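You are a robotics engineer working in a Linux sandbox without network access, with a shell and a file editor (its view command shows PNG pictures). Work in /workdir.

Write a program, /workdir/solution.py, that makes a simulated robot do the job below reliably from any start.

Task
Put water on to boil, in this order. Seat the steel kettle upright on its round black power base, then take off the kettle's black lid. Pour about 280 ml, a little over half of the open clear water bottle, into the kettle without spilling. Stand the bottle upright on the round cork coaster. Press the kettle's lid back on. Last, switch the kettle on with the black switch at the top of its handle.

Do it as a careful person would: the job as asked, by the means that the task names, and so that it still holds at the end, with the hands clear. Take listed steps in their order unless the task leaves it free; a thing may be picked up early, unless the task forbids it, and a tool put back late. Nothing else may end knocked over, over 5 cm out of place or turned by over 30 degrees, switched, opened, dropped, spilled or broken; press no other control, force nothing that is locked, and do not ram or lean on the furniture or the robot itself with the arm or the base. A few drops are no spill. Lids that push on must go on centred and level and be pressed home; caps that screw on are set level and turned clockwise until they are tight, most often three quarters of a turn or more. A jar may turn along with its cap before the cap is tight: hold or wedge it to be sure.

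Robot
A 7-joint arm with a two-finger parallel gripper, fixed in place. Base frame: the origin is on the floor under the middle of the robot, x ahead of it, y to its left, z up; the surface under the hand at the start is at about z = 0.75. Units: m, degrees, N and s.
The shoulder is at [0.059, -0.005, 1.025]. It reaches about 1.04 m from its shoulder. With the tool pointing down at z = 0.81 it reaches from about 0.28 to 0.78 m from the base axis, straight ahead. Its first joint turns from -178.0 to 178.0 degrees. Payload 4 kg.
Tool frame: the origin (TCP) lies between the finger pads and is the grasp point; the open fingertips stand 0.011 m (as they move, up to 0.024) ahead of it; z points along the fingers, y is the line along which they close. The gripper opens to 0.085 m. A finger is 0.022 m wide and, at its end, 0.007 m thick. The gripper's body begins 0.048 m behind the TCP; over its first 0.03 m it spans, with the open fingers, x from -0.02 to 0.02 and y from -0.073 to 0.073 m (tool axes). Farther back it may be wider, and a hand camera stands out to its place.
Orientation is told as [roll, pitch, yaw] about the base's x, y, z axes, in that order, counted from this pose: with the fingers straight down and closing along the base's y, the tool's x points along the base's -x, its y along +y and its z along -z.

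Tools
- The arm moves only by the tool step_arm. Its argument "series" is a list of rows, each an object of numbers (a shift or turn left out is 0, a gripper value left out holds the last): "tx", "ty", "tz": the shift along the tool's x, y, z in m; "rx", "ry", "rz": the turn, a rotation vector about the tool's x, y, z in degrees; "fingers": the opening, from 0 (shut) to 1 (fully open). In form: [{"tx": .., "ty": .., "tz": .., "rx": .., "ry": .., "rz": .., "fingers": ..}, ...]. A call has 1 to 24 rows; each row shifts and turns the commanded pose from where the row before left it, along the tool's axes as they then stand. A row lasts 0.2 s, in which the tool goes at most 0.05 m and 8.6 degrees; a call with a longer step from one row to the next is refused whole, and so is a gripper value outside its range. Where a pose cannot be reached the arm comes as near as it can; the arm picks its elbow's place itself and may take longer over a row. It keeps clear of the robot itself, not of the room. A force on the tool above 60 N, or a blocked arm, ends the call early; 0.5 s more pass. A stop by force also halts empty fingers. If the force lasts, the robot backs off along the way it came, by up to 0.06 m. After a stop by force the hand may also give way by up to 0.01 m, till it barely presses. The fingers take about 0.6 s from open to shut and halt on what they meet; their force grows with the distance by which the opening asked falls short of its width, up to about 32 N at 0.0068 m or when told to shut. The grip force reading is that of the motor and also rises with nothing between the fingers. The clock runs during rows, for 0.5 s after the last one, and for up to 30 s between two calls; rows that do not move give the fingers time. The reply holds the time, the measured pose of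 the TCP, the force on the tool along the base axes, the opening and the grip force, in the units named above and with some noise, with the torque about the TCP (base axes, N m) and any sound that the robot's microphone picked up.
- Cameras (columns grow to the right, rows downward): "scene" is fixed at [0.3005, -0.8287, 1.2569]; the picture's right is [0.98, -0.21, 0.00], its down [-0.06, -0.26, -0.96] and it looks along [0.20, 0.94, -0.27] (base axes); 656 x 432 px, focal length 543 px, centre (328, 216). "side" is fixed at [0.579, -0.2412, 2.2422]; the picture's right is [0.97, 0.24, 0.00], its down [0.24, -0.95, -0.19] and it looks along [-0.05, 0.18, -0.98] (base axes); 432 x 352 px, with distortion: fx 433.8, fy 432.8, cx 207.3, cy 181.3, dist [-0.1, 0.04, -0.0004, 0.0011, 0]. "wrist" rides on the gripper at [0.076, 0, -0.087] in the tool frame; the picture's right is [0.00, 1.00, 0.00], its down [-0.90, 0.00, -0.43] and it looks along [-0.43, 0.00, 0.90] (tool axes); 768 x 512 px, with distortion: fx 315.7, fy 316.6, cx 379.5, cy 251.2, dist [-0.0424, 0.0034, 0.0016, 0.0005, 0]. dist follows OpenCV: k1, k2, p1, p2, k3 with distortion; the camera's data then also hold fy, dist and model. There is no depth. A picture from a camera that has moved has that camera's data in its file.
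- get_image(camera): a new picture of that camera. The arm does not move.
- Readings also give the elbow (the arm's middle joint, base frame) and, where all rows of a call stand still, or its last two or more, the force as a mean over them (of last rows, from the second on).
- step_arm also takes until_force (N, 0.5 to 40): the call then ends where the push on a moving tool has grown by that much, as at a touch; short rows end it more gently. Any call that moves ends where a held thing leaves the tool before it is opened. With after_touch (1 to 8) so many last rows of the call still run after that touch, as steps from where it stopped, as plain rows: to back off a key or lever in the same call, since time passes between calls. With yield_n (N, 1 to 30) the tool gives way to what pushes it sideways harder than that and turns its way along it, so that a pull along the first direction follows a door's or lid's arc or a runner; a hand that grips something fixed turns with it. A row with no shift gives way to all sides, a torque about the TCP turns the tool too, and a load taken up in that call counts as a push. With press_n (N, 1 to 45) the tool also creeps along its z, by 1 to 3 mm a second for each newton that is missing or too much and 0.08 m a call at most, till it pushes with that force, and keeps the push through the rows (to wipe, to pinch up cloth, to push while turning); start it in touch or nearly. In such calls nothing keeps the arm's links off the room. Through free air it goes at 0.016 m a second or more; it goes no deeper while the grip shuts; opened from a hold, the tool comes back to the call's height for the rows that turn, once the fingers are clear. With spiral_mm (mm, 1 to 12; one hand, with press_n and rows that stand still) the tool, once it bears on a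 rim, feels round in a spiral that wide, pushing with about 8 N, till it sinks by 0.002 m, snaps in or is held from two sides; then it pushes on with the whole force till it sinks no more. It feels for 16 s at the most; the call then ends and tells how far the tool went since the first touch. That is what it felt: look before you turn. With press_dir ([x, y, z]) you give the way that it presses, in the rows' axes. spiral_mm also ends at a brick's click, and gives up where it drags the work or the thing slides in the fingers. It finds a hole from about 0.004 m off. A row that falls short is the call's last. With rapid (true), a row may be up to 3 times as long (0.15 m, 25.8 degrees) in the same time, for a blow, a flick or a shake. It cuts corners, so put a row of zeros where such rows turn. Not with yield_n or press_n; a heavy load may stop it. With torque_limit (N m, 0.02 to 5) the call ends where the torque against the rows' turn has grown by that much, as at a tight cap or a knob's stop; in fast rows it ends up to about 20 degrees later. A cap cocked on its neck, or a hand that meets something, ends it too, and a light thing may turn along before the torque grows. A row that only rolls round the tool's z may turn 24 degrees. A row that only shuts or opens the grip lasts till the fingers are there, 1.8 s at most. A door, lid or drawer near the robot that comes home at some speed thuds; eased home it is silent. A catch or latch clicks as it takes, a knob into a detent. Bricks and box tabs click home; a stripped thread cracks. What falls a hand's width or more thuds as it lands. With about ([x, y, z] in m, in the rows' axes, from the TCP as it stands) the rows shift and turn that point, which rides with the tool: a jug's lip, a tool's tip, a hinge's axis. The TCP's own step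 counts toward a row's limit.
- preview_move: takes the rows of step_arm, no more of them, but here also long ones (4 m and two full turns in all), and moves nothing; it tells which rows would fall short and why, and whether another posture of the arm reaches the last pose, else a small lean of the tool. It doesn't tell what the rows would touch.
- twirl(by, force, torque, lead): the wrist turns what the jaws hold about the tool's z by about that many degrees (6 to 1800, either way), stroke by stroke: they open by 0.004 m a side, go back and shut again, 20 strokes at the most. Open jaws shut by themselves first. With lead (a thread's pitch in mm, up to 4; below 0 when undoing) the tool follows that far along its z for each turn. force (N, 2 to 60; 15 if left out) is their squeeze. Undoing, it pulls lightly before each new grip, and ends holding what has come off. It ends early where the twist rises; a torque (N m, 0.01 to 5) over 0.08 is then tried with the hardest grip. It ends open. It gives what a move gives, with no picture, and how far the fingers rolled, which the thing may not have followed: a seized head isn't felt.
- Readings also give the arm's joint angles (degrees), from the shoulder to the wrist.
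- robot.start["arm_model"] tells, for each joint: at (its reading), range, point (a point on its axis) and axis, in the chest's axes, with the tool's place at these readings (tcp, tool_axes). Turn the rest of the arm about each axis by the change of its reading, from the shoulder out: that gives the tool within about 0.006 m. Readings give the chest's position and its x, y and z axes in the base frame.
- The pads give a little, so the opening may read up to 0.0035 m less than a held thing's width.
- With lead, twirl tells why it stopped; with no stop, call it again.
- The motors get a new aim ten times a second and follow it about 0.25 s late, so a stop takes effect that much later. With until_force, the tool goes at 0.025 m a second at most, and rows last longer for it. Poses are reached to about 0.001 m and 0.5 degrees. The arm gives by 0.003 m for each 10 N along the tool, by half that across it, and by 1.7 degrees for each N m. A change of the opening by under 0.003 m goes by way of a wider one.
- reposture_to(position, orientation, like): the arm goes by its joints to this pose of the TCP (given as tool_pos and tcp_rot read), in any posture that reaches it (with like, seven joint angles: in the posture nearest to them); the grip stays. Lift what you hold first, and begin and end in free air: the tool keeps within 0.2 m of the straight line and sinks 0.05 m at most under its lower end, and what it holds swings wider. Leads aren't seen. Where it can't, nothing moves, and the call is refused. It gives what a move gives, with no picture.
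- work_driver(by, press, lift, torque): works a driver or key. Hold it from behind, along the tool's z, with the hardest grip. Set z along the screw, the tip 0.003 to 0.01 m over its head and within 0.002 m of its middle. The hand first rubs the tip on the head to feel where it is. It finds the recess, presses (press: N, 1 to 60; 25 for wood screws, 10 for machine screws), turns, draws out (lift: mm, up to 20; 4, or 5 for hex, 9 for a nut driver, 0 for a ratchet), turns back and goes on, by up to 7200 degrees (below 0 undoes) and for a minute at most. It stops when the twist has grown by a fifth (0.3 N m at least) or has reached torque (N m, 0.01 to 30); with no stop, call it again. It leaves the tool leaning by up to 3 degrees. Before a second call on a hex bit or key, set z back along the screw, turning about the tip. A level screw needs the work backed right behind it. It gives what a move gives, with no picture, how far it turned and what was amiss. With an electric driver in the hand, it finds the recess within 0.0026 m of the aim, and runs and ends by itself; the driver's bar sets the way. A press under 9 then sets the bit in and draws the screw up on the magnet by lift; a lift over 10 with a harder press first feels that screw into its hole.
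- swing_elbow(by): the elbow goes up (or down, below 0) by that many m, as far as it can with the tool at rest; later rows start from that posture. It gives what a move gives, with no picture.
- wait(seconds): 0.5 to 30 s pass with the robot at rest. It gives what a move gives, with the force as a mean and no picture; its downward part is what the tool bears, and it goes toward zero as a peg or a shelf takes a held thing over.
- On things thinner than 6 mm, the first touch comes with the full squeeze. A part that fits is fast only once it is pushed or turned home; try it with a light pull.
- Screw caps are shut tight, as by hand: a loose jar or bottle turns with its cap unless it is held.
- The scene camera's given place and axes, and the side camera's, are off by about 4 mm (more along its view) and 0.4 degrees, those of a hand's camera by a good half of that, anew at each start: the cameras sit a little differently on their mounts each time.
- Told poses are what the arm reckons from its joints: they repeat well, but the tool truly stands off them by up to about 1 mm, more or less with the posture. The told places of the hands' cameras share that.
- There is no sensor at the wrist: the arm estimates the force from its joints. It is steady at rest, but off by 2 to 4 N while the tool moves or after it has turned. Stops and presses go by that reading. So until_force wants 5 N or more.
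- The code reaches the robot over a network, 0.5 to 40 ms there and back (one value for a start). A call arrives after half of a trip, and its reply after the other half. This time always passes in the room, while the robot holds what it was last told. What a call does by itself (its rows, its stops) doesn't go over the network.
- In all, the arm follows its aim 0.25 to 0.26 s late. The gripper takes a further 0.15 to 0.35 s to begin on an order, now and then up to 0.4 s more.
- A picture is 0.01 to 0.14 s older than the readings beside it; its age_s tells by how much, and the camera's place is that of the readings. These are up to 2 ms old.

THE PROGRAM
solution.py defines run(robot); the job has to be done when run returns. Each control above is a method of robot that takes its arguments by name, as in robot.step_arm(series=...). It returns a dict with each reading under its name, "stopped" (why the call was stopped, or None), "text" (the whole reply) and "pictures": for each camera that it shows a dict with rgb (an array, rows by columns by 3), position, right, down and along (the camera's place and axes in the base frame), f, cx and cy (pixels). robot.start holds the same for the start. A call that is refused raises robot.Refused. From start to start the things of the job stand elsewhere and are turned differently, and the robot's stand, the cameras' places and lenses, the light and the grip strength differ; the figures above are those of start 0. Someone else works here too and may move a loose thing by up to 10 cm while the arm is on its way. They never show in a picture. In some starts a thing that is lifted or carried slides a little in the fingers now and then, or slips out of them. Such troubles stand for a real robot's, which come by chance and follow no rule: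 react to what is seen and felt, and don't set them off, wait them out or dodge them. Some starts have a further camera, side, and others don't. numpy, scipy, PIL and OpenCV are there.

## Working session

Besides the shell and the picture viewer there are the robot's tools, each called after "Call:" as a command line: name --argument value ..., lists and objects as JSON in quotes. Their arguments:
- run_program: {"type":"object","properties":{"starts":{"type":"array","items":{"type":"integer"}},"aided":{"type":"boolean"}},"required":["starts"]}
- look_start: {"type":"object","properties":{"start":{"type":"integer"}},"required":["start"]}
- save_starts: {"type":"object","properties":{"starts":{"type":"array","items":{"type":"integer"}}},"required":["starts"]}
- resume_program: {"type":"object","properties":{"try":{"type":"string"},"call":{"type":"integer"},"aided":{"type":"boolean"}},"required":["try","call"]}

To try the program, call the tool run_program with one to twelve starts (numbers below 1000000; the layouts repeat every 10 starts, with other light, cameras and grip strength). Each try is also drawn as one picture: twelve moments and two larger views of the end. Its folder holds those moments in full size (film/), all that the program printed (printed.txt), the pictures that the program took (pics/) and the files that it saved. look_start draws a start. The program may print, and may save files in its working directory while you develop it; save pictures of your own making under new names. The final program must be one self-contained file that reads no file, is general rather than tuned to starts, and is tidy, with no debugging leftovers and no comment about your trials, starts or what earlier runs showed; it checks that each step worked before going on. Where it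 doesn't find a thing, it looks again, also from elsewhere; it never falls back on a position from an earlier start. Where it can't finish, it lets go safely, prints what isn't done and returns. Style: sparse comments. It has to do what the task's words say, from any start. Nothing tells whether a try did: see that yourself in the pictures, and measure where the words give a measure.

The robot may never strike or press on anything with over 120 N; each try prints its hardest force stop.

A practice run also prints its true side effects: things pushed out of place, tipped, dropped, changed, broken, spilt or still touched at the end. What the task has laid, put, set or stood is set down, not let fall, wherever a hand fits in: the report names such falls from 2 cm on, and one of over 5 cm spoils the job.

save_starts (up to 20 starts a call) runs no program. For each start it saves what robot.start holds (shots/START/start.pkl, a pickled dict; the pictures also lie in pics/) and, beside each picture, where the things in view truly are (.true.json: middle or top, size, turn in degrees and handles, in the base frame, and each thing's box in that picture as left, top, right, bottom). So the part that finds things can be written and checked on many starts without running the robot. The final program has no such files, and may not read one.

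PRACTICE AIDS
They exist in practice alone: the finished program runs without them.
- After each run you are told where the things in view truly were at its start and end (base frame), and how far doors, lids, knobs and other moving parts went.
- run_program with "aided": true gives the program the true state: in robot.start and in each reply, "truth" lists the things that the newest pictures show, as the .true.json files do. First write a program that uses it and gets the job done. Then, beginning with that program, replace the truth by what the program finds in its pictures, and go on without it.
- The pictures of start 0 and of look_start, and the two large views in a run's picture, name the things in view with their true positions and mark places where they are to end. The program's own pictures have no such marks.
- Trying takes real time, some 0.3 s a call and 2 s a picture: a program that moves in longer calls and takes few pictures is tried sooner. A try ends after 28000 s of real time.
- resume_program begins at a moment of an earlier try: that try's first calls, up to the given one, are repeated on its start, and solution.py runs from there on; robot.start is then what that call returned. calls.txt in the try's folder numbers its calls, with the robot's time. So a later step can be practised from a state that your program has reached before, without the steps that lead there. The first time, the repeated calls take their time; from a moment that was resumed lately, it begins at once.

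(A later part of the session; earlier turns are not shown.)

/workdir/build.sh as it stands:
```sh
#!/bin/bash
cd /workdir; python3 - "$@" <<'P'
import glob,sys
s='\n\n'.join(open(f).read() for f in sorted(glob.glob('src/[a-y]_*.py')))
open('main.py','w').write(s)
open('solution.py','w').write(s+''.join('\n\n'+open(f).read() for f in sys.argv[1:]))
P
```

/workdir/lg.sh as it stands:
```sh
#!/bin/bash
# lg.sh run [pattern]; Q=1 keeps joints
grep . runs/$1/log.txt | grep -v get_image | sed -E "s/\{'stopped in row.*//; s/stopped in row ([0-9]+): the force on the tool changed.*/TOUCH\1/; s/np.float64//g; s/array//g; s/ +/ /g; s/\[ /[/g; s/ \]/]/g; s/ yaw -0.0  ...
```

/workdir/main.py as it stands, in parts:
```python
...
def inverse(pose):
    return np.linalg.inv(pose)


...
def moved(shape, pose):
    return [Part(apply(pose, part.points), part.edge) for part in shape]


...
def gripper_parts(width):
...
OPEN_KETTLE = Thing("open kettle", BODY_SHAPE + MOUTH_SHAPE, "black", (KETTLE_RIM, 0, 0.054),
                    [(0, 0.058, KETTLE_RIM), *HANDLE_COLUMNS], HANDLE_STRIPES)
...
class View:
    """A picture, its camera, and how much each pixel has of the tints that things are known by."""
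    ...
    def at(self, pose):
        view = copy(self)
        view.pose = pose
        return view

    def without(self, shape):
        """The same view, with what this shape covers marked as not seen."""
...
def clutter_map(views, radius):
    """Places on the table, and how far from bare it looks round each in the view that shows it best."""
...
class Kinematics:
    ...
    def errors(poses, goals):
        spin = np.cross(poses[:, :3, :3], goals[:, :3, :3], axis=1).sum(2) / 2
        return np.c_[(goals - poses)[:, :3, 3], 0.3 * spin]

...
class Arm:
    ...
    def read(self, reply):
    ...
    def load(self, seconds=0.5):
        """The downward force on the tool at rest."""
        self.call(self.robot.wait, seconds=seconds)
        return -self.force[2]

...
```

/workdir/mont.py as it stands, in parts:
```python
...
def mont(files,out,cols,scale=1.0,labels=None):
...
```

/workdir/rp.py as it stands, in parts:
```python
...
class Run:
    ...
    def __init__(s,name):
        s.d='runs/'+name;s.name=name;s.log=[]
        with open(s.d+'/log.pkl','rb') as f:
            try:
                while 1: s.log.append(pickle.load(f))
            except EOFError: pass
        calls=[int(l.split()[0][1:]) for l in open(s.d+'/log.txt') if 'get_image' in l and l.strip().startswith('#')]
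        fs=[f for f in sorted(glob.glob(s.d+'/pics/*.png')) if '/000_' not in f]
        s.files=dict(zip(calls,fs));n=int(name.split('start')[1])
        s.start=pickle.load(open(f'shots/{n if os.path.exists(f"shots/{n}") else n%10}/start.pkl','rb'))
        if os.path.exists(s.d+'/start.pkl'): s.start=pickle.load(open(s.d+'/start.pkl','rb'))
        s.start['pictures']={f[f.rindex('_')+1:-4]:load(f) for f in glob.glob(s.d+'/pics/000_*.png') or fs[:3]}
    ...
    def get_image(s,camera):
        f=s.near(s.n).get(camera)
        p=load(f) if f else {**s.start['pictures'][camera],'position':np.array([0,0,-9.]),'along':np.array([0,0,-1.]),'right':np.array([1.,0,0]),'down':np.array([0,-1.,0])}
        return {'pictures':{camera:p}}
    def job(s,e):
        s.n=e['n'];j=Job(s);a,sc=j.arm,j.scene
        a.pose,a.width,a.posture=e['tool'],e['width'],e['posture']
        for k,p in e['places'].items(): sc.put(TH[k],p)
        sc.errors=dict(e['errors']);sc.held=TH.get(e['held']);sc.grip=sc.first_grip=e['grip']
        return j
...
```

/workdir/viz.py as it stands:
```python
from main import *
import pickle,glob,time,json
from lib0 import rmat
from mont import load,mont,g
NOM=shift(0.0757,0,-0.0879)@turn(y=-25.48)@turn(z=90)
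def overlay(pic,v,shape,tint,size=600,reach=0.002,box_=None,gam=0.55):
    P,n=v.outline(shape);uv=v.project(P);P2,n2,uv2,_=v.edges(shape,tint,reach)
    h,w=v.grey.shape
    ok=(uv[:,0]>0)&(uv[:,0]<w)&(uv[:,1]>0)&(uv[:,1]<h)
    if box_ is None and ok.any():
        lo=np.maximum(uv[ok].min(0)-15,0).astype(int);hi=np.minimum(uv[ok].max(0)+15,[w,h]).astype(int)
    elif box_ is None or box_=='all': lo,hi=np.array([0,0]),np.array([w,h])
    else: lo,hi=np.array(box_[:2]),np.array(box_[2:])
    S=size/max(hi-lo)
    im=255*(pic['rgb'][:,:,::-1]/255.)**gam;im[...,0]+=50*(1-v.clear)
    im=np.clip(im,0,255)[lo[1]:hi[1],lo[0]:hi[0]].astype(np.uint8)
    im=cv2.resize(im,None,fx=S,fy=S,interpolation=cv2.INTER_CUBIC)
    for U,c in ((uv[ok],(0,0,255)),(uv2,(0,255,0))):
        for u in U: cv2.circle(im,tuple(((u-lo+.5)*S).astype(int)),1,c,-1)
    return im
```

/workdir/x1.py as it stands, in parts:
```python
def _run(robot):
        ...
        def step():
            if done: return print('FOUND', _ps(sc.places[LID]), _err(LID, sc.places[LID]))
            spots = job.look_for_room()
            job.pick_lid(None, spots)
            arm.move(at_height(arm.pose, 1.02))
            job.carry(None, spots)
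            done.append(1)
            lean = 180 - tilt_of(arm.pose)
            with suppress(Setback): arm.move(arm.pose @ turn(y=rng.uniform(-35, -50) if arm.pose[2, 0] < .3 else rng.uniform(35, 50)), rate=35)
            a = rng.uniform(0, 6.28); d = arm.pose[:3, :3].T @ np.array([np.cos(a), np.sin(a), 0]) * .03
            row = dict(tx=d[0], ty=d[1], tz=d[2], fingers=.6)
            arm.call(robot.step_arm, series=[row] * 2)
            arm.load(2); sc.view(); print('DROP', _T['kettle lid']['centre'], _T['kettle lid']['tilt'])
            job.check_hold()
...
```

Call:
run_program --starts '[150,151,153,156]' --aided true

```text
start 150: the program ran to its end; ended at 118 s after 69 calls; force stops 0; side effects: kettle/cap is still touched; picture: runs/044_start150/film.png
truly, at the start (base frame, m): steel kettle middle [0.661, 0.225, 0.839], turned 20.0 degrees; kettle base top [0.557, 0.003, 0.763], turned -155.0 degrees; water bottle middle [0.695, -0.211, 0.854], turned -24.0 degrees; coaster top [0.39, -0.017, 0.756], turned 99.0 degrees; kettle switch middle [0.723, 0.248, 0.93], turned to 0.0 degrees (shut 0.0, open 14.0); mug middle [0.515, -0.35, 0.797], turned -125.0 degrees; bottle cap middle [0.59, -0.21, 0.757], turned -90.0 degrees
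truly, at the end (base frame, m): steel kettle middle [0.575, -0.016, 0.852], turned -45.0 degrees; water bottle middle [0.695, -0.211, 0.854], turned -24.0 degrees; coaster top [0.39, -0.017, 0.756], turned 99.0 degrees; kettle switch middle [0.622, -0.063, 0.943], turned to -0.0 degrees (shut 0.0, open 14.0); kettle lid middle [0.466, 0.168, 0.996], turned -29.0 degrees; kettle base middle [0.557, 0.003, 0.761], turned -78.0 degrees; coaster middle [0.39, -0.017, 0.753], turned 99.0 degrees; white tray middle [0.676, 0.429, 0.758], turned -88.0 degrees; face cloth middle [0.674, 0.442, 0.764], its own corners [[0.539, 0.396, 0.773], [0.541, 0.487, 0.773], [0.803, 0.486, 0.77], [0.8, 0.394, 0.767]], 36% lying open
truly, parts that move: kettle switch turns from 0 (shut) to 14 (open) degrees: 0 at the start, 0 to 0 on the way, -0 at the end
alueError: high - low < 0

END t 118.0 calls 69 switch -0.0

start 151: the program ran to its end; ended at 212 s after 141 calls; force stops 0; side effects: kettle/cap is still touched; kettle/cap was dropped, not set down; picture: runs/044_start151/film.png
truly, at the start (base frame, m): steel kettle middle [0.557, 0.095, 0.839], turned 148.0 degrees; kettle base top [0.833, 0.102, 0.763], turned 167.0 degrees; water bottle middle [0.689, -0.306, 0.854], turned -54.0 degrees; coaster top [0.296, 0.047, 0.756], turned -152.0 degrees; kettle switch middle [0.501, 0.13, 0.93], turned to 0.0 degrees (shut 0.0, open 14.0); kettle lid middle [0.578, 0.081, 0.912], turned 148.0 degrees; coaster middle [0.296, 0.047, 0.753], turned -152.0 degrees
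truly, at the end (base frame, m): steel kettle middle [0.81, 0.11, 0.852], turned 165.0 degrees; water bottle middle [0.689, -0.306, 0.854], turned -54.0 degrees; coaster top [0.296, 0.047, 0.756], turned -152.0 degrees; kettle switch middle [0.747, 0.127, 0.943], turned to -0.0 degrees (shut 0.0, open 14.0); kettle lid middle [0.602, 0.112, 0.994], turned 180.0 degrees; kettle base middle [0.833, 0.102, 0.761], turned -116.0 degrees; coaster middle [0.296, 0.047, 0.753], turned -152.0 degrees; bottle cap middle [0.64, -0.21, 0.757], turned -90.0 degrees; white tray middle [0.726, 0.429, 0.758], turned -88.0 degrees; kettle cord middle [0.918, -0.035, 0.76]; face cloth middle [0.724, 0.442, 0.764], its own corners [[0.589, 0.396, 0.773], [0.591, 0.487, 0.773], [0.853, 0.486, 0.77], [0.85, 0.394, 0.767]], 36% lying open
truly, parts that move: kettle switch turns from 0 (shut) to 14 (open) degrees: 0 at the start, 0 to 0 on the way, -0 at the end
lueError: high - low < 0

END t 211.8 calls 141 switch -0.0

start 153: the program ran to its end; ended at 112 s after 69 calls; force stops 0; side effects: kettle/cap is still touched; picture: runs/044_start153/film.png
truly, at the start (base frame, m): steel kettle middle [0.56, 0.127, 0.839], turned 90.0 degrees; kettle base top [0.714, 0.091, 0.763], turned 166.0 degrees; water bottle middle [0.645, -0.14, 0.854], turned -72.0 degrees; coaster top [0.442, -0.242, 0.756], turned -70.0 degrees; kettle switch middle [0.56, 0.193, 0.93], turned to 0.0 degrees (shut 0.0, open 14.0); kettle lid middle [0.56, 0.102, 0.912], turned 90.0 degrees
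truly, at the end (base frame, m): steel kettle middle [0.688, 0.095, 0.852], turned 164.0 degrees; water bottle middle [0.645, -0.14, 0.854], turned -72.0 degrees; coaster top [0.442, -0.242, 0.756], turned -70.0 degrees; kettle switch middle [0.624, 0.113, 0.943], turned to -0.0 degrees (shut 0.0, open 14.0); kettle lid middle [0.573, 0.0, 0.996], turned 180.0 degrees; kettle base middle [0.714, 0.091, 0.761], turned -117.0 degrees; bottle cap middle [0.64, -0.26, 0.757], turned -90.0 degrees; kettle cord middle [0.841, -0.086, 0.769]; coaster middle [0.442, -0.242, 0.753], turned -70.0 degrees; cutlery drawer middle [0.447, 0.135, 0.638], slid to 0.0 (shut 0.0, open 0.31)
truly, parts that move: kettle switch turns from 0 (shut) to 14 (open) degrees: 0 at the start, 0 to 0 on the way, -0 at the end; cutlery drawer slides from 0 (shut) to 310 (open) mm: 0 at the start, 0 to 0 on the way, 0 at the end
alueError: high - low < 0

END t 112.1 calls 69 switch -0.0

start 156: the program ran to its end; ended at 109 s after 67 calls; force stops 0; side effects: kettle/cap is still touched; picture: runs/044_start156/film.png
truly, at the start (base frame, m): steel kettle middle [0.51, 0.177, 0.839], turned 90.0 degrees; kettle base top [0.654, 0.196, 0.763], turned 150.0 degrees; water bottle middle [0.569, -0.049, 0.854], turned 132.0 degrees; coaster top [0.375, 0.012, 0.756], turned -156.0 degrees; kettle switch middle [0.51, 0.243, 0.93], turned to 0.0 degrees (shut 0.0, open 14.0)
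truly, at the end (base frame, m): steel kettle middle [0.627, 0.2, 0.852], turned 165.0 degrees; water bottle middle [0.569, -0.049, 0.854], turned 132.0 degrees; coaster top [0.375, 0.012, 0.756], turned -156.0 degrees; kettle switch middle [0.563, 0.217, 0.943], turned to -0.0 degrees (shut 0.0, open 14.0); kettle lid middle [0.432, 0.363, 0.995], turned -150.0 degrees; face cloth middle [0.674, 0.442, 0.764], its own corners [[0.539, 0.396, 0.773], [0.541, 0.487, 0.773], [0.803, 0.486, 0.77], [0.8, 0.394, 0.767]], 36% lying open; white tray middle [0.676, 0.429, 0.758], turned -88.0 degrees; kettle base middle [0.654, 0.196, 0.761], turned -133.0 degrees; coaster middle [0.375, 0.012, 0.753], turned -156.0 degrees
truly, parts that move: kettle switch turns from 0 (shut) to 14 (open) degrees: 0 at the start, 0 to 0 on the way, -0 at the end
alueError: high - low < 0

END t 108.7 calls 67 switch -0.0
```

```bash
cd /workdir && for r in runs/044*; do echo $r; ./lg.sh ${r#runs/} '^DROP|^FOUND|^Setb|^FAIL|^closed|_lid|Error' | grep -v 'has left the fingers' | sed 's/ t=.*//' | cut -c1-90; done
```

```text
runs/044_start150
ValueError: high - low < 0
runs/044_start151
DROP [.719, -.097, .776] 0
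FOUND [.7222 -.0993 .75] yaw 110.1 ERR [2.4 -. .] dyaw -.9 tt 0
DROP [.633, -.066, .776] 0
FOUND [.6373 -.0675 .75] yaw 148.4 ERR [2.3 -.2 .] dyaw 1.4 tt 0
ValueError: high - low < 0
runs/044_start153
ValueError: high - low < 0
runs/044_start156
ValueError: high - low < 0
```

```bash
cd /workdir && sed -i 's/rng.uniform(-35, -50) if arm.pose\[2, 0\] < .3 else rng.uniform(35, 50)/rng.uniform(55, 70) * (1 if (arm.pose[:2, 0] @ arm.pose[:2, 3] > 0) else -1)/' x1.py && ./build.sh dbg.py x1.py
```

```text
(no output)
```

Call:
run_program --starts '[150,151,153,156]' --aided true

```text
start 150: the program ran to its end; ended at 266 s after 162 calls; force stops 0; side effects: none; picture: runs/045_start150/film.png
truly, at the start (base frame, m): steel kettle middle [0.661, 0.225, 0.839], turned 20.0 degrees; kettle base top [0.557, 0.003, 0.763], turned -155.0 degrees; water bottle middle [0.695, -0.211, 0.854], turned -24.0 degrees; coaster top [0.39, -0.017, 0.756], turned 99.0 degrees; kettle switch middle [0.723, 0.248, 0.93], turned to 0.0 degrees (shut 0.0, open 14.0); mug middle [0.515, -0.35, 0.797], turned -125.0 degrees; bottle cap middle [0.59, -0.21, 0.757], turned -90.0 degrees
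truly, at the end (base frame, m): steel kettle middle [0.576, -0.017, 0.852], turned -45.0 degrees; kettle base top [0.557, 0.003, 0.763], turned -155.0 degrees; water bottle middle [0.695, -0.211, 0.854], turned -24.0 degrees; coaster top [0.39, -0.017, 0.756], turned 99.0 degrees; kettle switch middle [0.622, -0.063, 0.943], turned to -0.0 degrees (shut 0.0, open 14.0)
truly, parts that move: kettle switch turns from 0 (shut) to 14 (open) degrees: 0 at the start, 0 to 0 on the way, -0 at the end
n reach was found.
FAILED
END t 265.8 calls 162 switch -0.0

start 151: the program ran to its end; ended at 206 s after 140 calls; force stops 0; side effects: kettle/cap was dropped, not set down; picture: runs/045_start151/film.png
truly, at the start (base frame, m): steel kettle middle [0.557, 0.095, 0.839], turned 148.0 degrees; kettle base top [0.833, 0.102, 0.763], turned 167.0 degrees; water bottle middle [0.689, -0.306, 0.854], turned -54.0 degrees; coaster top [0.296, 0.047, 0.756], turned -152.0 degrees; kettle switch middle [0.501, 0.13, 0.93], turned to 0.0 degrees (shut 0.0, open 14.0); kettle lid middle [0.578, 0.081, 0.912], turned 148.0 degrees; coaster middle [0.296, 0.047, 0.753], turned -152.0 degrees
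truly, at the end (base frame, m): steel kettle middle [0.81, 0.11, 0.852], turned 165.0 degrees; water bottle middle [0.689, -0.306, 0.854], turned -54.0 degrees; coaster top [0.296, 0.047, 0.756], turned -152.0 degrees; kettle switch middle [0.746, 0.127, 0.943], turned to -0.0 degrees (shut 0.0, open 14.0)
truly, parts that move: kettle switch turns from 0 (shut) to 14 (open) degrees: 0 at the start, 0 to 0 on the way, -0 at the end
n reach was found.
FAILED
END t 205.9 calls 140 switch -0.0

start 153: the program ran to its end; ended at 329 s after 233 calls; force stops 0; side effects: kettle/cap was dropped, not set down; picture: runs/045_start153/film.png
truly, at the start (base frame, m): steel kettle middle [0.56, 0.127, 0.839], turned 90.0 degrees; kettle base top [0.714, 0.091, 0.763], turned 166.0 degrees; water bottle middle [0.645, -0.14, 0.854], turned -72.0 degrees; coaster top [0.442, -0.242, 0.756], turned -70.0 degrees; kettle switch middle [0.56, 0.193, 0.93], turned to 0.0 degrees (shut 0.0, open 14.0); kettle lid middle [0.56, 0.102, 0.912], turned 90.0 degrees
truly, at the end (base frame, m): steel kettle middle [0.689, 0.097, 0.852], turned 165.0 degrees; water bottle middle [0.645, -0.14, 0.854], turned -72.0 degrees; coaster top [0.442, -0.242, 0.756], turned -70.0 degrees; kettle switch middle [0.625, 0.114, 0.943], turned to -0.0 degrees (shut 0.0, open 14.0); kettle lid middle [0.713, 0.09, 0.925], turned 164.0 degrees; kettle base middle [0.714, 0.091, 0.761], turned -117.0 degrees; kettle cord middle [0.841, -0.086, 0.769]; white curtain middle [0.999, 0.036, 1.351], its own corners [[0.984, 0.387, 0.752], [1.069, -0.349, 0.751], [1.021, -0.263, 1.964], [0.979, 0.349, 1.965]], 5% lying open; white tray middle [0.726, 0.38, 0.758], turned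 -88.0 degrees; face cloth middle [0.724, 0.393, 0.764], its own corners [[0.589, 0.347, 0.773], [0.591, 0.438, 0.773], [0.854, 0.436, 0.77], [0.85, 0.344, 0.767]], 37% lying open
truly, parts that move: kettle switch turns from 0 (shut) to 14 (open) degrees: 0 at the start, 0 to 0 on the way, -0 at the end; cutlery drawer slides from 0 (shut) to 310 (open) mm: 0 at the start, 0 to 0 on the way, 0 at the end
.5 truetilt 0
closed True
END t 328.7 calls 231 switch -0.0

start 156: the program ran to its end; ended at 273 s after 181 calls; force stops 0; side effects: kettle/cap was dropped, not set down; picture: runs/045_start156/film.png
truly, at the start (base frame, m): steel kettle middle [0.51, 0.177, 0.839], turned 90.0 degrees; kettle base top [0.654, 0.196, 0.763], turned 150.0 degrees; water bottle middle [0.569, -0.049, 0.854], turned 132.0 degrees; coaster top [0.375, 0.012, 0.756], turned -156.0 degrees; kettle switch middle [0.51, 0.243, 0.93], turned to 0.0 degrees (shut 0.0, open 14.0)
truly, at the end (base frame, m): steel kettle middle [0.627, 0.2, 0.852], turned 165.0 degrees; kettle base top [0.654, 0.196, 0.763], turned 150.0 degrees; water bottle middle [0.569, -0.049, 0.854], turned 132.0 degrees; coaster top [0.375, 0.012, 0.756], turned -156.0 degrees; kettle switch middle [0.563, 0.217, 0.943], turned to -0.0 degrees (shut 0.0, open 14.0)
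truly, parts that move: kettle switch turns from 0 (shut) to 14 (open) degrees: 0 at the start, 0 to 0 on the way, -0 at the end
no site to choose.
FAILED
END t 273.0 calls 181 switch -0.0
```

```bash
cd /workdir && for r in runs/045*; do echo $r; ./lg.sh ${r#runs/} '^DROP|^FOUND|^Setb|^FAIL|^closed|_lid|Error' | grep -v 'has left the fingers' | sed 's/ t=.*//' | cut -c1-90; done
```

```text
runs/045_start150
DROP [.707, .166, .773] 172
== lever_lid
== slide_lid
== lever_lid
== slide_lid
== lever_lid
FOUND [.8402 .1034 .75] yaw -64.9 ERR [-.8 .3 .] dyaw 1.1 tt 0
Setback: no safe way within reach was found.
Setback: no safe way within reach was found.
Setback: no safe way within reach was found.
Setback: no safe way within reach was found.
Setback: no safe way within reach was found.
Setback: no safe way within reach was found.
FAILED
runs/045_start151
DROP [.716, -.068, .776] 0
FOUND [.7194 -.0696 .75] yaw 150.0 ERR [1.3 -.4 .] dyaw 2.0 tt 0
DROP [.792, .208, .776] 0
FOUND [.7956 .2096 .75] yaw -142.4 ERR [1.7 .1 .] dyaw 5.6 tt 0
Setback: no safe way within reach was found.
Setback: no safe way within reach was found.
Setback: no safe way within reach was found.
Setback: no safe way within reach was found.
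Setback: no safe way within reach was found.
Setback: no safe way within reach was found.
FAILED
runs/045_start153
DROP [.63, -.006, .777] 2
Setback: a move was refused: it found no way there; nothing moved.
FOUND [.6314 -.0069 .75] yaw -173.9 ERR [-1. -1.2 -1.] dyaw 2.1 tt 2
DROP [.602, .225, .776] 0
Setback: a move was refused: it found no way there; nothing moved.
FOUND [.6031 .2247 .75] yaw -149.5 ERR [-1. -1.5 .] dyaw 2.5 tt 0
DROP [.517, .046, .776] 0
FOUND [.5184 .0455 .75] yaw -162.8 ERR [-.9 -1.2 .] dyaw 1.2 tt 0
DROP [.633, .258, .776] 0
FOUND [.6345 .2572 .75] yaw -172.5 ERR [-.9 -1.1 .] dyaw -3.5 tt 0
closed
runs/045_start156
DROP [.443, .292, .776] 0
FOUND [.4461 .291 .75] yaw -179.8 ERR [.7 -1.1 .] dyaw -.8 tt 0
DROP [.511, .043, .776] 0
FOUND [.5139 .0409 .75] yaw 149.7 ERR [.9 -.9 .] dyaw -.3 tt 0
DROP [.515, .243, .773] 172
== lever_lid
== slide_lid
Setback: there was no site to choose.
== lever_lid
== slide_lid
Setback: there was no site to choose.
== lever_lid
== slide_lid
Setback: there was no site to choose.
== lever_lid
== slide_lid
Setback: there was no site to choose.
== lever_lid
== slide_lid
Setback: there was no site to choose.
FAILED
```

```bash
cd /workdir && W=130 ./lg.sh 045_start150 | sed -n '/^DROP/,/^FOUND/p' | grep -v 'repo0\|cpu .0\|!!\|obs lid' | sed 's/overturned\(.*\)\[3v[^]]*\]/over\1/' | grep 'w0.07\|plan\|==' | head -14; cat > t41.py <<'E'
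from rp import *
r=Run(sys.argv[1]);L=open(r.d+'/log.txt').read();i=L.index('== slide_lid');n=int(re.findall(r'#(\d+)',L[:i])[-1])
e=[e for e in r.log if e['n']<=n][-1];j=r.job(e);sc=j.scene;sc.held=None
fs=[f for k,f in sorted(r.files.items()) if k<=n and 'wrist' in f]
def V(f):
    v=View(load(f));return v.at(v.told@sc.errors['wrist']).without(moved(gripper_parts(.05),v.told@inverse(NOM)))
room=[f for f in fs[:-3] if load(f)['position'][2]>1.28][-1]
views=[V(f).without(moved(OPEN_KETTLE.shape,sc.places[OPEN_KETTLE])) for f in fs[-3:]];j.table_views=[V(room)]+views
cl=NearestNDInterpolator(*clutter_map(j.table_views,.06))
for x in np.arange(.9,.25,-.04): print(f'{x:.2f}',''.join('#' if c>8 else '+' if c>1 else str(int(c*10)) for c in cl([(x,y,.75) for y in np.arange(.6,-.4,-.028)])))
mont([g(room),g(fs[-2])],'v/a.png',2,.7)
E
python3 t41.py 045_start156
```

```text
== recover t=130.0
== find_astray t=136.5
== lever_lid t=146.7
== slide_lid t=146.7
 plan cost 1.45 of 192 cpu .2 {grasp: -30/135, , site: 35}
 #92 t160.0 step6 p[.7127 .1674 .8111] F[-2.8 -.8 2.3] w0.0780/12 T[.708 .166 .774]/-154/171 
 #93 t165.3 step24 p[.5048 .2446 .8113] F[-.3 -2.7 4.9] w0.0775/11 T[.501 .246 .773]/168/173 
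 #94 t166.2 step2 p[.4953 .2481 .8115] F[.8 -3.6 6.8] w0.0775/12 T[.491 .25 .773]/166/173 
== lever_lid t=179.7
== slide_lid t=179.7
 plan cost 1.34 of 481 cpu .4 {grasp: 30/155, , site: 47}
 #111 t194.2 step6 p[.4946 .2463 .8091] F[-1.1 -1. 5.7] w0.0792/15 T[.492 .25 .773]/166/172 
 #112 t199.6 step24 p[.6914 .1667 .8098] F[-2. -1.1 5.] w0.0784/13 T[.687 .168 .773]/-158/172 
== lever_lid t=212.5
0.90 ++++++++++++####97734+++++++++++++++
0.86 ++#######+7#######33++++++++++++++++
0.82 ++#################32+++++++++++++++
0.78 +#################49+++++++++++++++5
0.74 +##################+++++++2322323455
0.70 +##################+++++44++62233333
0.66 +#############+###+++++98++++++43332
0.62 ++##############++++++++++++++++++77
0.58 ++########++####++++4+++++++++++++++
0.54 ++########++####+++24+++++++++++++++
0.50 ++++###+++511429+61#####+++++7++++++
0.46 ++++566552111227+17#####++++++++++++
0.42 ++++2221111111224++########+++######
0.38 ++++111111113522++++################
0.34 ++++111233211#122+++################
0.30 ++++1134+###222+++++################
0.26 ++++12+++###++++#7+7################
```

View /workdir/v/a.png

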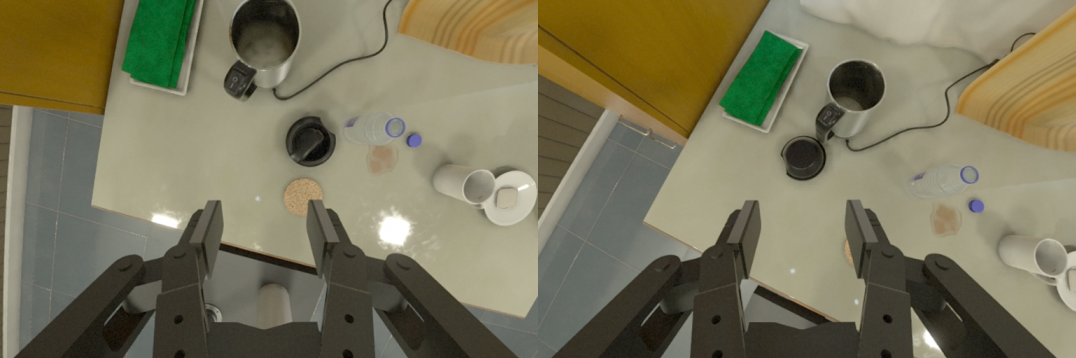

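```bash
cd /workdir && ls && wc -l src/*.py && cat build.sh && cat ed.py && cat x1.py && cat dbg.py
```

```text
M4.npy
ba.py
build.sh
dbg.py
e1.py
e2.py
e3.py
e4.py
e5.py
e6.py
e7.py
e8.py
e_1.py
e_2.py
e_3.py
e_4.py
e_5.py
e_6.py
e_7.py
e_8.py
e_9.py
ed.py
fake.py
lg.sh
lib0.py
log.txt
main.py
mkexp.py
mont.py
p1.py
pics
rp.py
runs
sh.py
shots
sol_030.py
solution.py
src
src_bak5
src_bak6
start0
t1.py
t10.py
t11.py
t12.py
t13.py
t14.py
t15.py
t16.py
t17.py
t18.py
t19.py
t2.py
t20.py
t21.py
t22.py
t23.py
t24.py
t25.py
t26.py
t27.py
t28.py
t29.py
t3.py
t30.py
t31.py
t32.py
t33.py
t34.py
t35.py
t36.py
t37.py
t38.py
t39.py
t4.py
t40.py
t41.py
t5.py
t6.py
t7.py
t8.py
t9.py
v
viz.py
x1.py
  109 src/a_geom.py
  122 src/b_shapes.py
  278 src/c_vision.py
  170 src/d_arm.py
  112 src/e_plan.py
  165 src/f_scene.py
  631 src/g_job.py
 1587 total
#!/bin/bash
cd /workdir; python3 - "$@" <<'P'
import glob,sys
s='\n\n'.join(open(f).read() for f in sorted(glob.glob('src/[a-y]_*.py')))
open('main.py','w').write(s)
open('solution.py','w').write(s+''.join('\n\n'+open(f).read() for f in sys.argv[1:]))
P
import glob
def sub(f,a,b,n=1):
    f=glob.glob(f'src/{f}_*.py')[0] if len(f)==1 else f
    s=open(f).read();assert s.count(a)>=1 and (n==0 or s.count(a)==n),(f,a,s.count(a));open(f,'w').write(s.replace(a,b))
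def cut(f,a,b,new):
    f=glob.glob(f'src/{f}_*.py')[0] if len(f)==1 else f
    s=open(f).read();i=s.index(a);j=s.index(b,i+1) if b else len(s);open(f,'w').write(s[:i]+new+s[j:])
def _run(robot):
    job = Job(robot); arm, sc = job.arm, job.scene
    rng = np.random.default_rng(int(robot.start['pictures']['wrist']['f'] * 1000))
    for step in (job.survey, job.seat_kettle): job.attempt(step)
    for k in range(4):
        done = []
        def step():
            if done: return print('FOUND', _ps(sc.places[LID]), _err(LID, sc.places[LID]))
            spots = job.look_for_room()
            job.pick_lid(None, spots)
            arm.move(at_height(arm.pose, 1.02))
            job.carry(None, spots)
            done.append(1)
            lean = 180 - tilt_of(arm.pose)
            with suppress(Setback): arm.move(arm.pose @ turn(y=rng.uniform(55, 70) * (1 if (arm.pose[:2, 0] @ arm.pose[:2, 3] > 0) else -1)), rate=35)
            a = rng.uniform(0, 6.28); d = arm.pose[:3, :3].T @ np.array([np.cos(a), np.sin(a), 0]) * .03
            row = dict(tx=d[0], ty=d[1], tz=d[2], fingers=.6)
            arm.call(robot.step_arm, series=[row] * 2)
            arm.load(2); sc.view(); print('DROP', _T['kettle lid']['centre'], _T['kettle lid']['tilt'])
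            job.check_hold()
        if not job.attempt(step): return print('FAILED')
    print('closed', job.attempt(job.close_kettle))
_N = 60
# ===== DEBUG (not part of the final program) =====
import time as _time, traceback as _tb, sys as _sys
np.set_printoptions(suppress=True, linewidth=200, precision=4)
_N = 700; _T = {}; _S = SimpleNamespace(n=0, t=0, job=None, last={}, pics=0, what=None)
def _true(thing):
    try:
        if thing in (KETTLE, OPEN_KETTLE):
            k, s = _T['steel kettle'], _T['kettle switch']
            A = np.array([(0.0275,0,0.089),(0.1005,0,0.105),(0.0795,0,0.179)]); B = np.array([k['centre'],k['handles'][0],s['pivot']])
            if k['tilt'] == 0:
                return shift(*k['centre']) @ turn(z=k['yaw']) @ shift(-0.0275, 0, -0.089)
            R = Rotation.align_vectors(np.vstack([B-B.mean(0),0.1*np.array(s['axis'])]),np.vstack([A-A.mean(0),[0,0.1,0]]))[0].as_matrix()
            return frame(B.mean(0)-R@A.mean(0), R.T)
        if thing is BASE: return shift(*_T['kettle baseT']['top']) @ shift(z=-BASE_TOP)
        if thing is COASTER: return shift(*_T['coasterT']['top']) @ shift(z=-COASTER_TOP)
        if thing is BOTTLE: return shift(*_T['water bottle']['centre']) @ shift(z=-0.1045)
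        if thing is LID:
            l = _T['kettle lid']; return shift(*l['centre']) @ turn(z=l['yaw']) @ shift(-0.0024, 0, -0.026)
    except KeyError:
        return None
def _ps(p): return f"{(p[:3,3]).round(4)} yaw {yaw_of(p):.1f} tilt {tilt_of(p):.1f}"
def _err(thing, p):
    t = _true(thing)
    if t is None: return ''
    c = {BOTTLE: (0, 0, 0.1045), LID: (0.0024, 0, 0.026)}.get(thing, (0, 0, 0))
    name = {BOTTLE: 'water bottle', LID: 'kettle lid', KETTLE: 'steel kettle', OPEN_KETTLE: 'steel kettle'}.get(thing)
    return f" ERR {((apply(p, c) - apply(t, c))*1000).round(1)}" + (f" dyaw {wrap(yaw_of(p)-yaw_of(t)):.1f}" if thing.marks else '') + (f" truetilt {_T[name]['tilt']}" if name else '')
class _Robot:
    def __init__(s, r):
        s.r = r; s.start = r.start; s.Refused = r.Refused; s.take(r.start)
    def take(s, o):
        tr = o.get('truth')
        if isinstance(tr, dict): tr = tr.get('things', tr)
        for t in tr or []:
            k = t['name'] + ('T' if 'top' in t else ''); p = np.array(t.get('centre', t.get('top')))
            held = _S.job and _S.job.grasp and {KETTLE: ('steel kettle', 'kettle switch', 'kettle lid', 'steel kettleT'), LID: ('kettle lid',), BOTTLE: ('water bottle',)}[_S.job.grasp.thing] or ()
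            if k in _S.last and k not in held and (np.linalg.norm(p - _S.last[k]) > 0.004 or (k in ('mug','bottle cap','white tray','saucer') and (p != _S.last[k]).any())): print(f"   !! {k} moved {_S.last[k]} -> {p} tilt {t.get('tilt')} yaw {t.get('yaw')}")
            _T[k] = t; _S.last[k] = p
    def __getattr__(s, name):
        def f(**k):
            o = getattr(s.r, name)(**k); _S.n += 1; _S.t = o.get('t', _S.t); s.take(o)
            if _S.job and _S.job.grasp: _S.what = {KETTLE: 'steel kettle', LID: 'kettle lid', BOTTLE: 'water bottle'}[_S.job.grasp.thing]
            h = _T.get(_S.what); h = f"T{h['centre']}/{h['yaw']:.0f}/{h['tilt']}".replace(',', '') if h else ''
            if 'tool_pos' in o:
                ex = {a: b for a, b in o.items() if a not in ('stopped','text','t','tool_pos','tcp_rot','wrist_force','torque','gripper_width','finger_force','joint angles','elbow','chest position','chest axes','truth','pictures',"joints allow a turn about the tool's z of",'stops so far')}
                print(f"  #{_S.n} t{o['t']:.1f} {name[:4]}{len(k.get('series', ''))} p{np.round(o['tool_pos'],4)} F{np.round(o['wrist_force'],1)} w{o['gripper_width']:.4f}/{o['finger_force']:.0f} q{np.round(o['joint angles']).astype(int)} {h} {o.get('heard') or ''} {o['stopped'] or ''}")
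            else: print(f"  #{_S.n} {name} {k.get('camera','')}")
            return o
        return f
def _wrap(cls, name, after=None, before=None):
    old = getattr(cls, name)
    def f(self, *a, **k):
        if before: before(self, *a)
        r = old(self, *a, **k)
        if after: after(self, r, *a)
        return r
    f.__name__ = name; f.__doc__ = old.__doc__
    setattr(cls, name, f)
_fits = []
_refine = refine
def refine(*a, **k):
    r = _refine(*a, **k); _fits.append(f"{len(a[0])}v {r.share:.2f}/{r.count}"); return r
def _fl():
    s = ' '.join(_fits if len(_fits) < 3 else [_fits[0], f'..{len(_fits)}..', _fits[-1]]); _fits.clear(); return s
def _keep(sc, kind, thing):
    import pickle
    with open('log.pkl', 'ab') as f:
        pickle.dump(dict(n=_S.n, kind=kind, thing=thing.name, places={t.name: p for t, p in sc.places.items()}, errors=sc.errors, tool=sc.arm.pose, width=sc.arm.width, posture=sc.arm.posture,
                         held=sc.held and sc.held.name, grip=sc.grip, true={t.name: _true(t) for t in (KETTLE, OPEN_KETTLE, LID, BASE, COASTER, BOTTLE)}, told={c: v[1].told for c, v in sc.newest.items()}, T=dict(_T)), f)
_wrap(Scene, 'observe', lambda s, r, th, *a: print(f" observe {th.name} {r} [{_fl()}] " + (_ps(s.places[th]) + _err(th, s.places[th]) if th in s.places else '')), lambda s, th, *a: _keep(s, 'observe', th))
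_wrap(Scene, 'stance', lambda s, r, th, *a: print(f" stance {th.name} [{_fl()}] {_ps(r)}{_err(th, r)}"))
_wrap(Scene, 'observe_overturned', lambda s, r, *a: print(f" overturned {r} [{' '.join(_fits)}] {_fl() and ''}{_ps(s.places[LID] @ OVERTURNED)}{_err(LID, s.places[LID])}"))
def _g(s, r, *a):
    d = _S.job.grasp.grip @ inverse(s.grip); p = s.arm.pose @ inverse(s.grip)
    print(f" grip {s.held.name} {r} [{_fl()}] slid {((s.grip-_S.job.grasp.grip)[:3,3]*1000).round(1)} rot {turn_between(np.eye(4), d).round(1)} tilt {tilt_of(p):.1f}{_err(s.held, p)}")
_wrap(Scene, 'observe_grip', _g, lambda s, *a: _keep(s, 'grip', s.held))
def _c(s, r, f):
    _fl()
    for c, e in s.errors.items(): print(' calib', c, (e[:3,3]*1000).round(1), turn_between(np.eye(4), e).round(2))
    for th, p in s.places.items(): print(' calibrated', th.name, _ps(p), _err(th, p))
_wrap(Scene, 'calibrate', _c)
def _b(s, r):
    d = {k: (v if np.isscalar(v) or k == 'aim' else np.round(v).astype(int) if k == 'posture' else _ps(v) if k in ('spot', 'touch') else f"{yaw_of(v.offset @ v.grip @ turn(x=180)):.0f}/{180-tilt_of(v.grip):.0f}") for k, v in vars(r).items() if k not in ('pose', 'grip', 'ends', 'entry', 'cost', 'poses') and v is not None}
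    print(f" plan cost {s.costs.min():.2f} of {len(s.costs)} cpu {_time.process_time()-s.t0:.1f} {d}")
_wrap(Search, 'best', _b)
_wrap(Search, '__init__', before=lambda s, *a: setattr(s, 't0', _time.process_time()))
_wrap(Job, '__init__', lambda s, r, *a: setattr(_S, 'job', s))
for _n in ('survey', 'seat_kettle', 'twist_kettle', 'open_kettle', 'pour', 'stand_bottle', 'close_kettle', 'switch_on', 'recover', 'find_astray', 'lever_lid', 'slide_lid'):
    if hasattr(Job, _n): _wrap(Job, _n, before=lambda s, *a, n=_n: print(f"== {n} t={_S.t}"))
_run = run
def run(robot):
    import contextlib
    with open('log.txt', 'w', buffering=1) as f, contextlib.redirect_stdout(f):
        try: _run(_Robot(robot))
        except Exception: print(_tb.format_exc())
        print('END t', _S.t, 'calls', _S.n, 'switch', _T.get('kettle switch', {}).get('now'))
    print(''.join(l for l in open('log.txt') if not l.startswith((' ', '==')) or '!!' in l and 'kettle' not in l and 'curtain' not in l)[-int(_N):])
```

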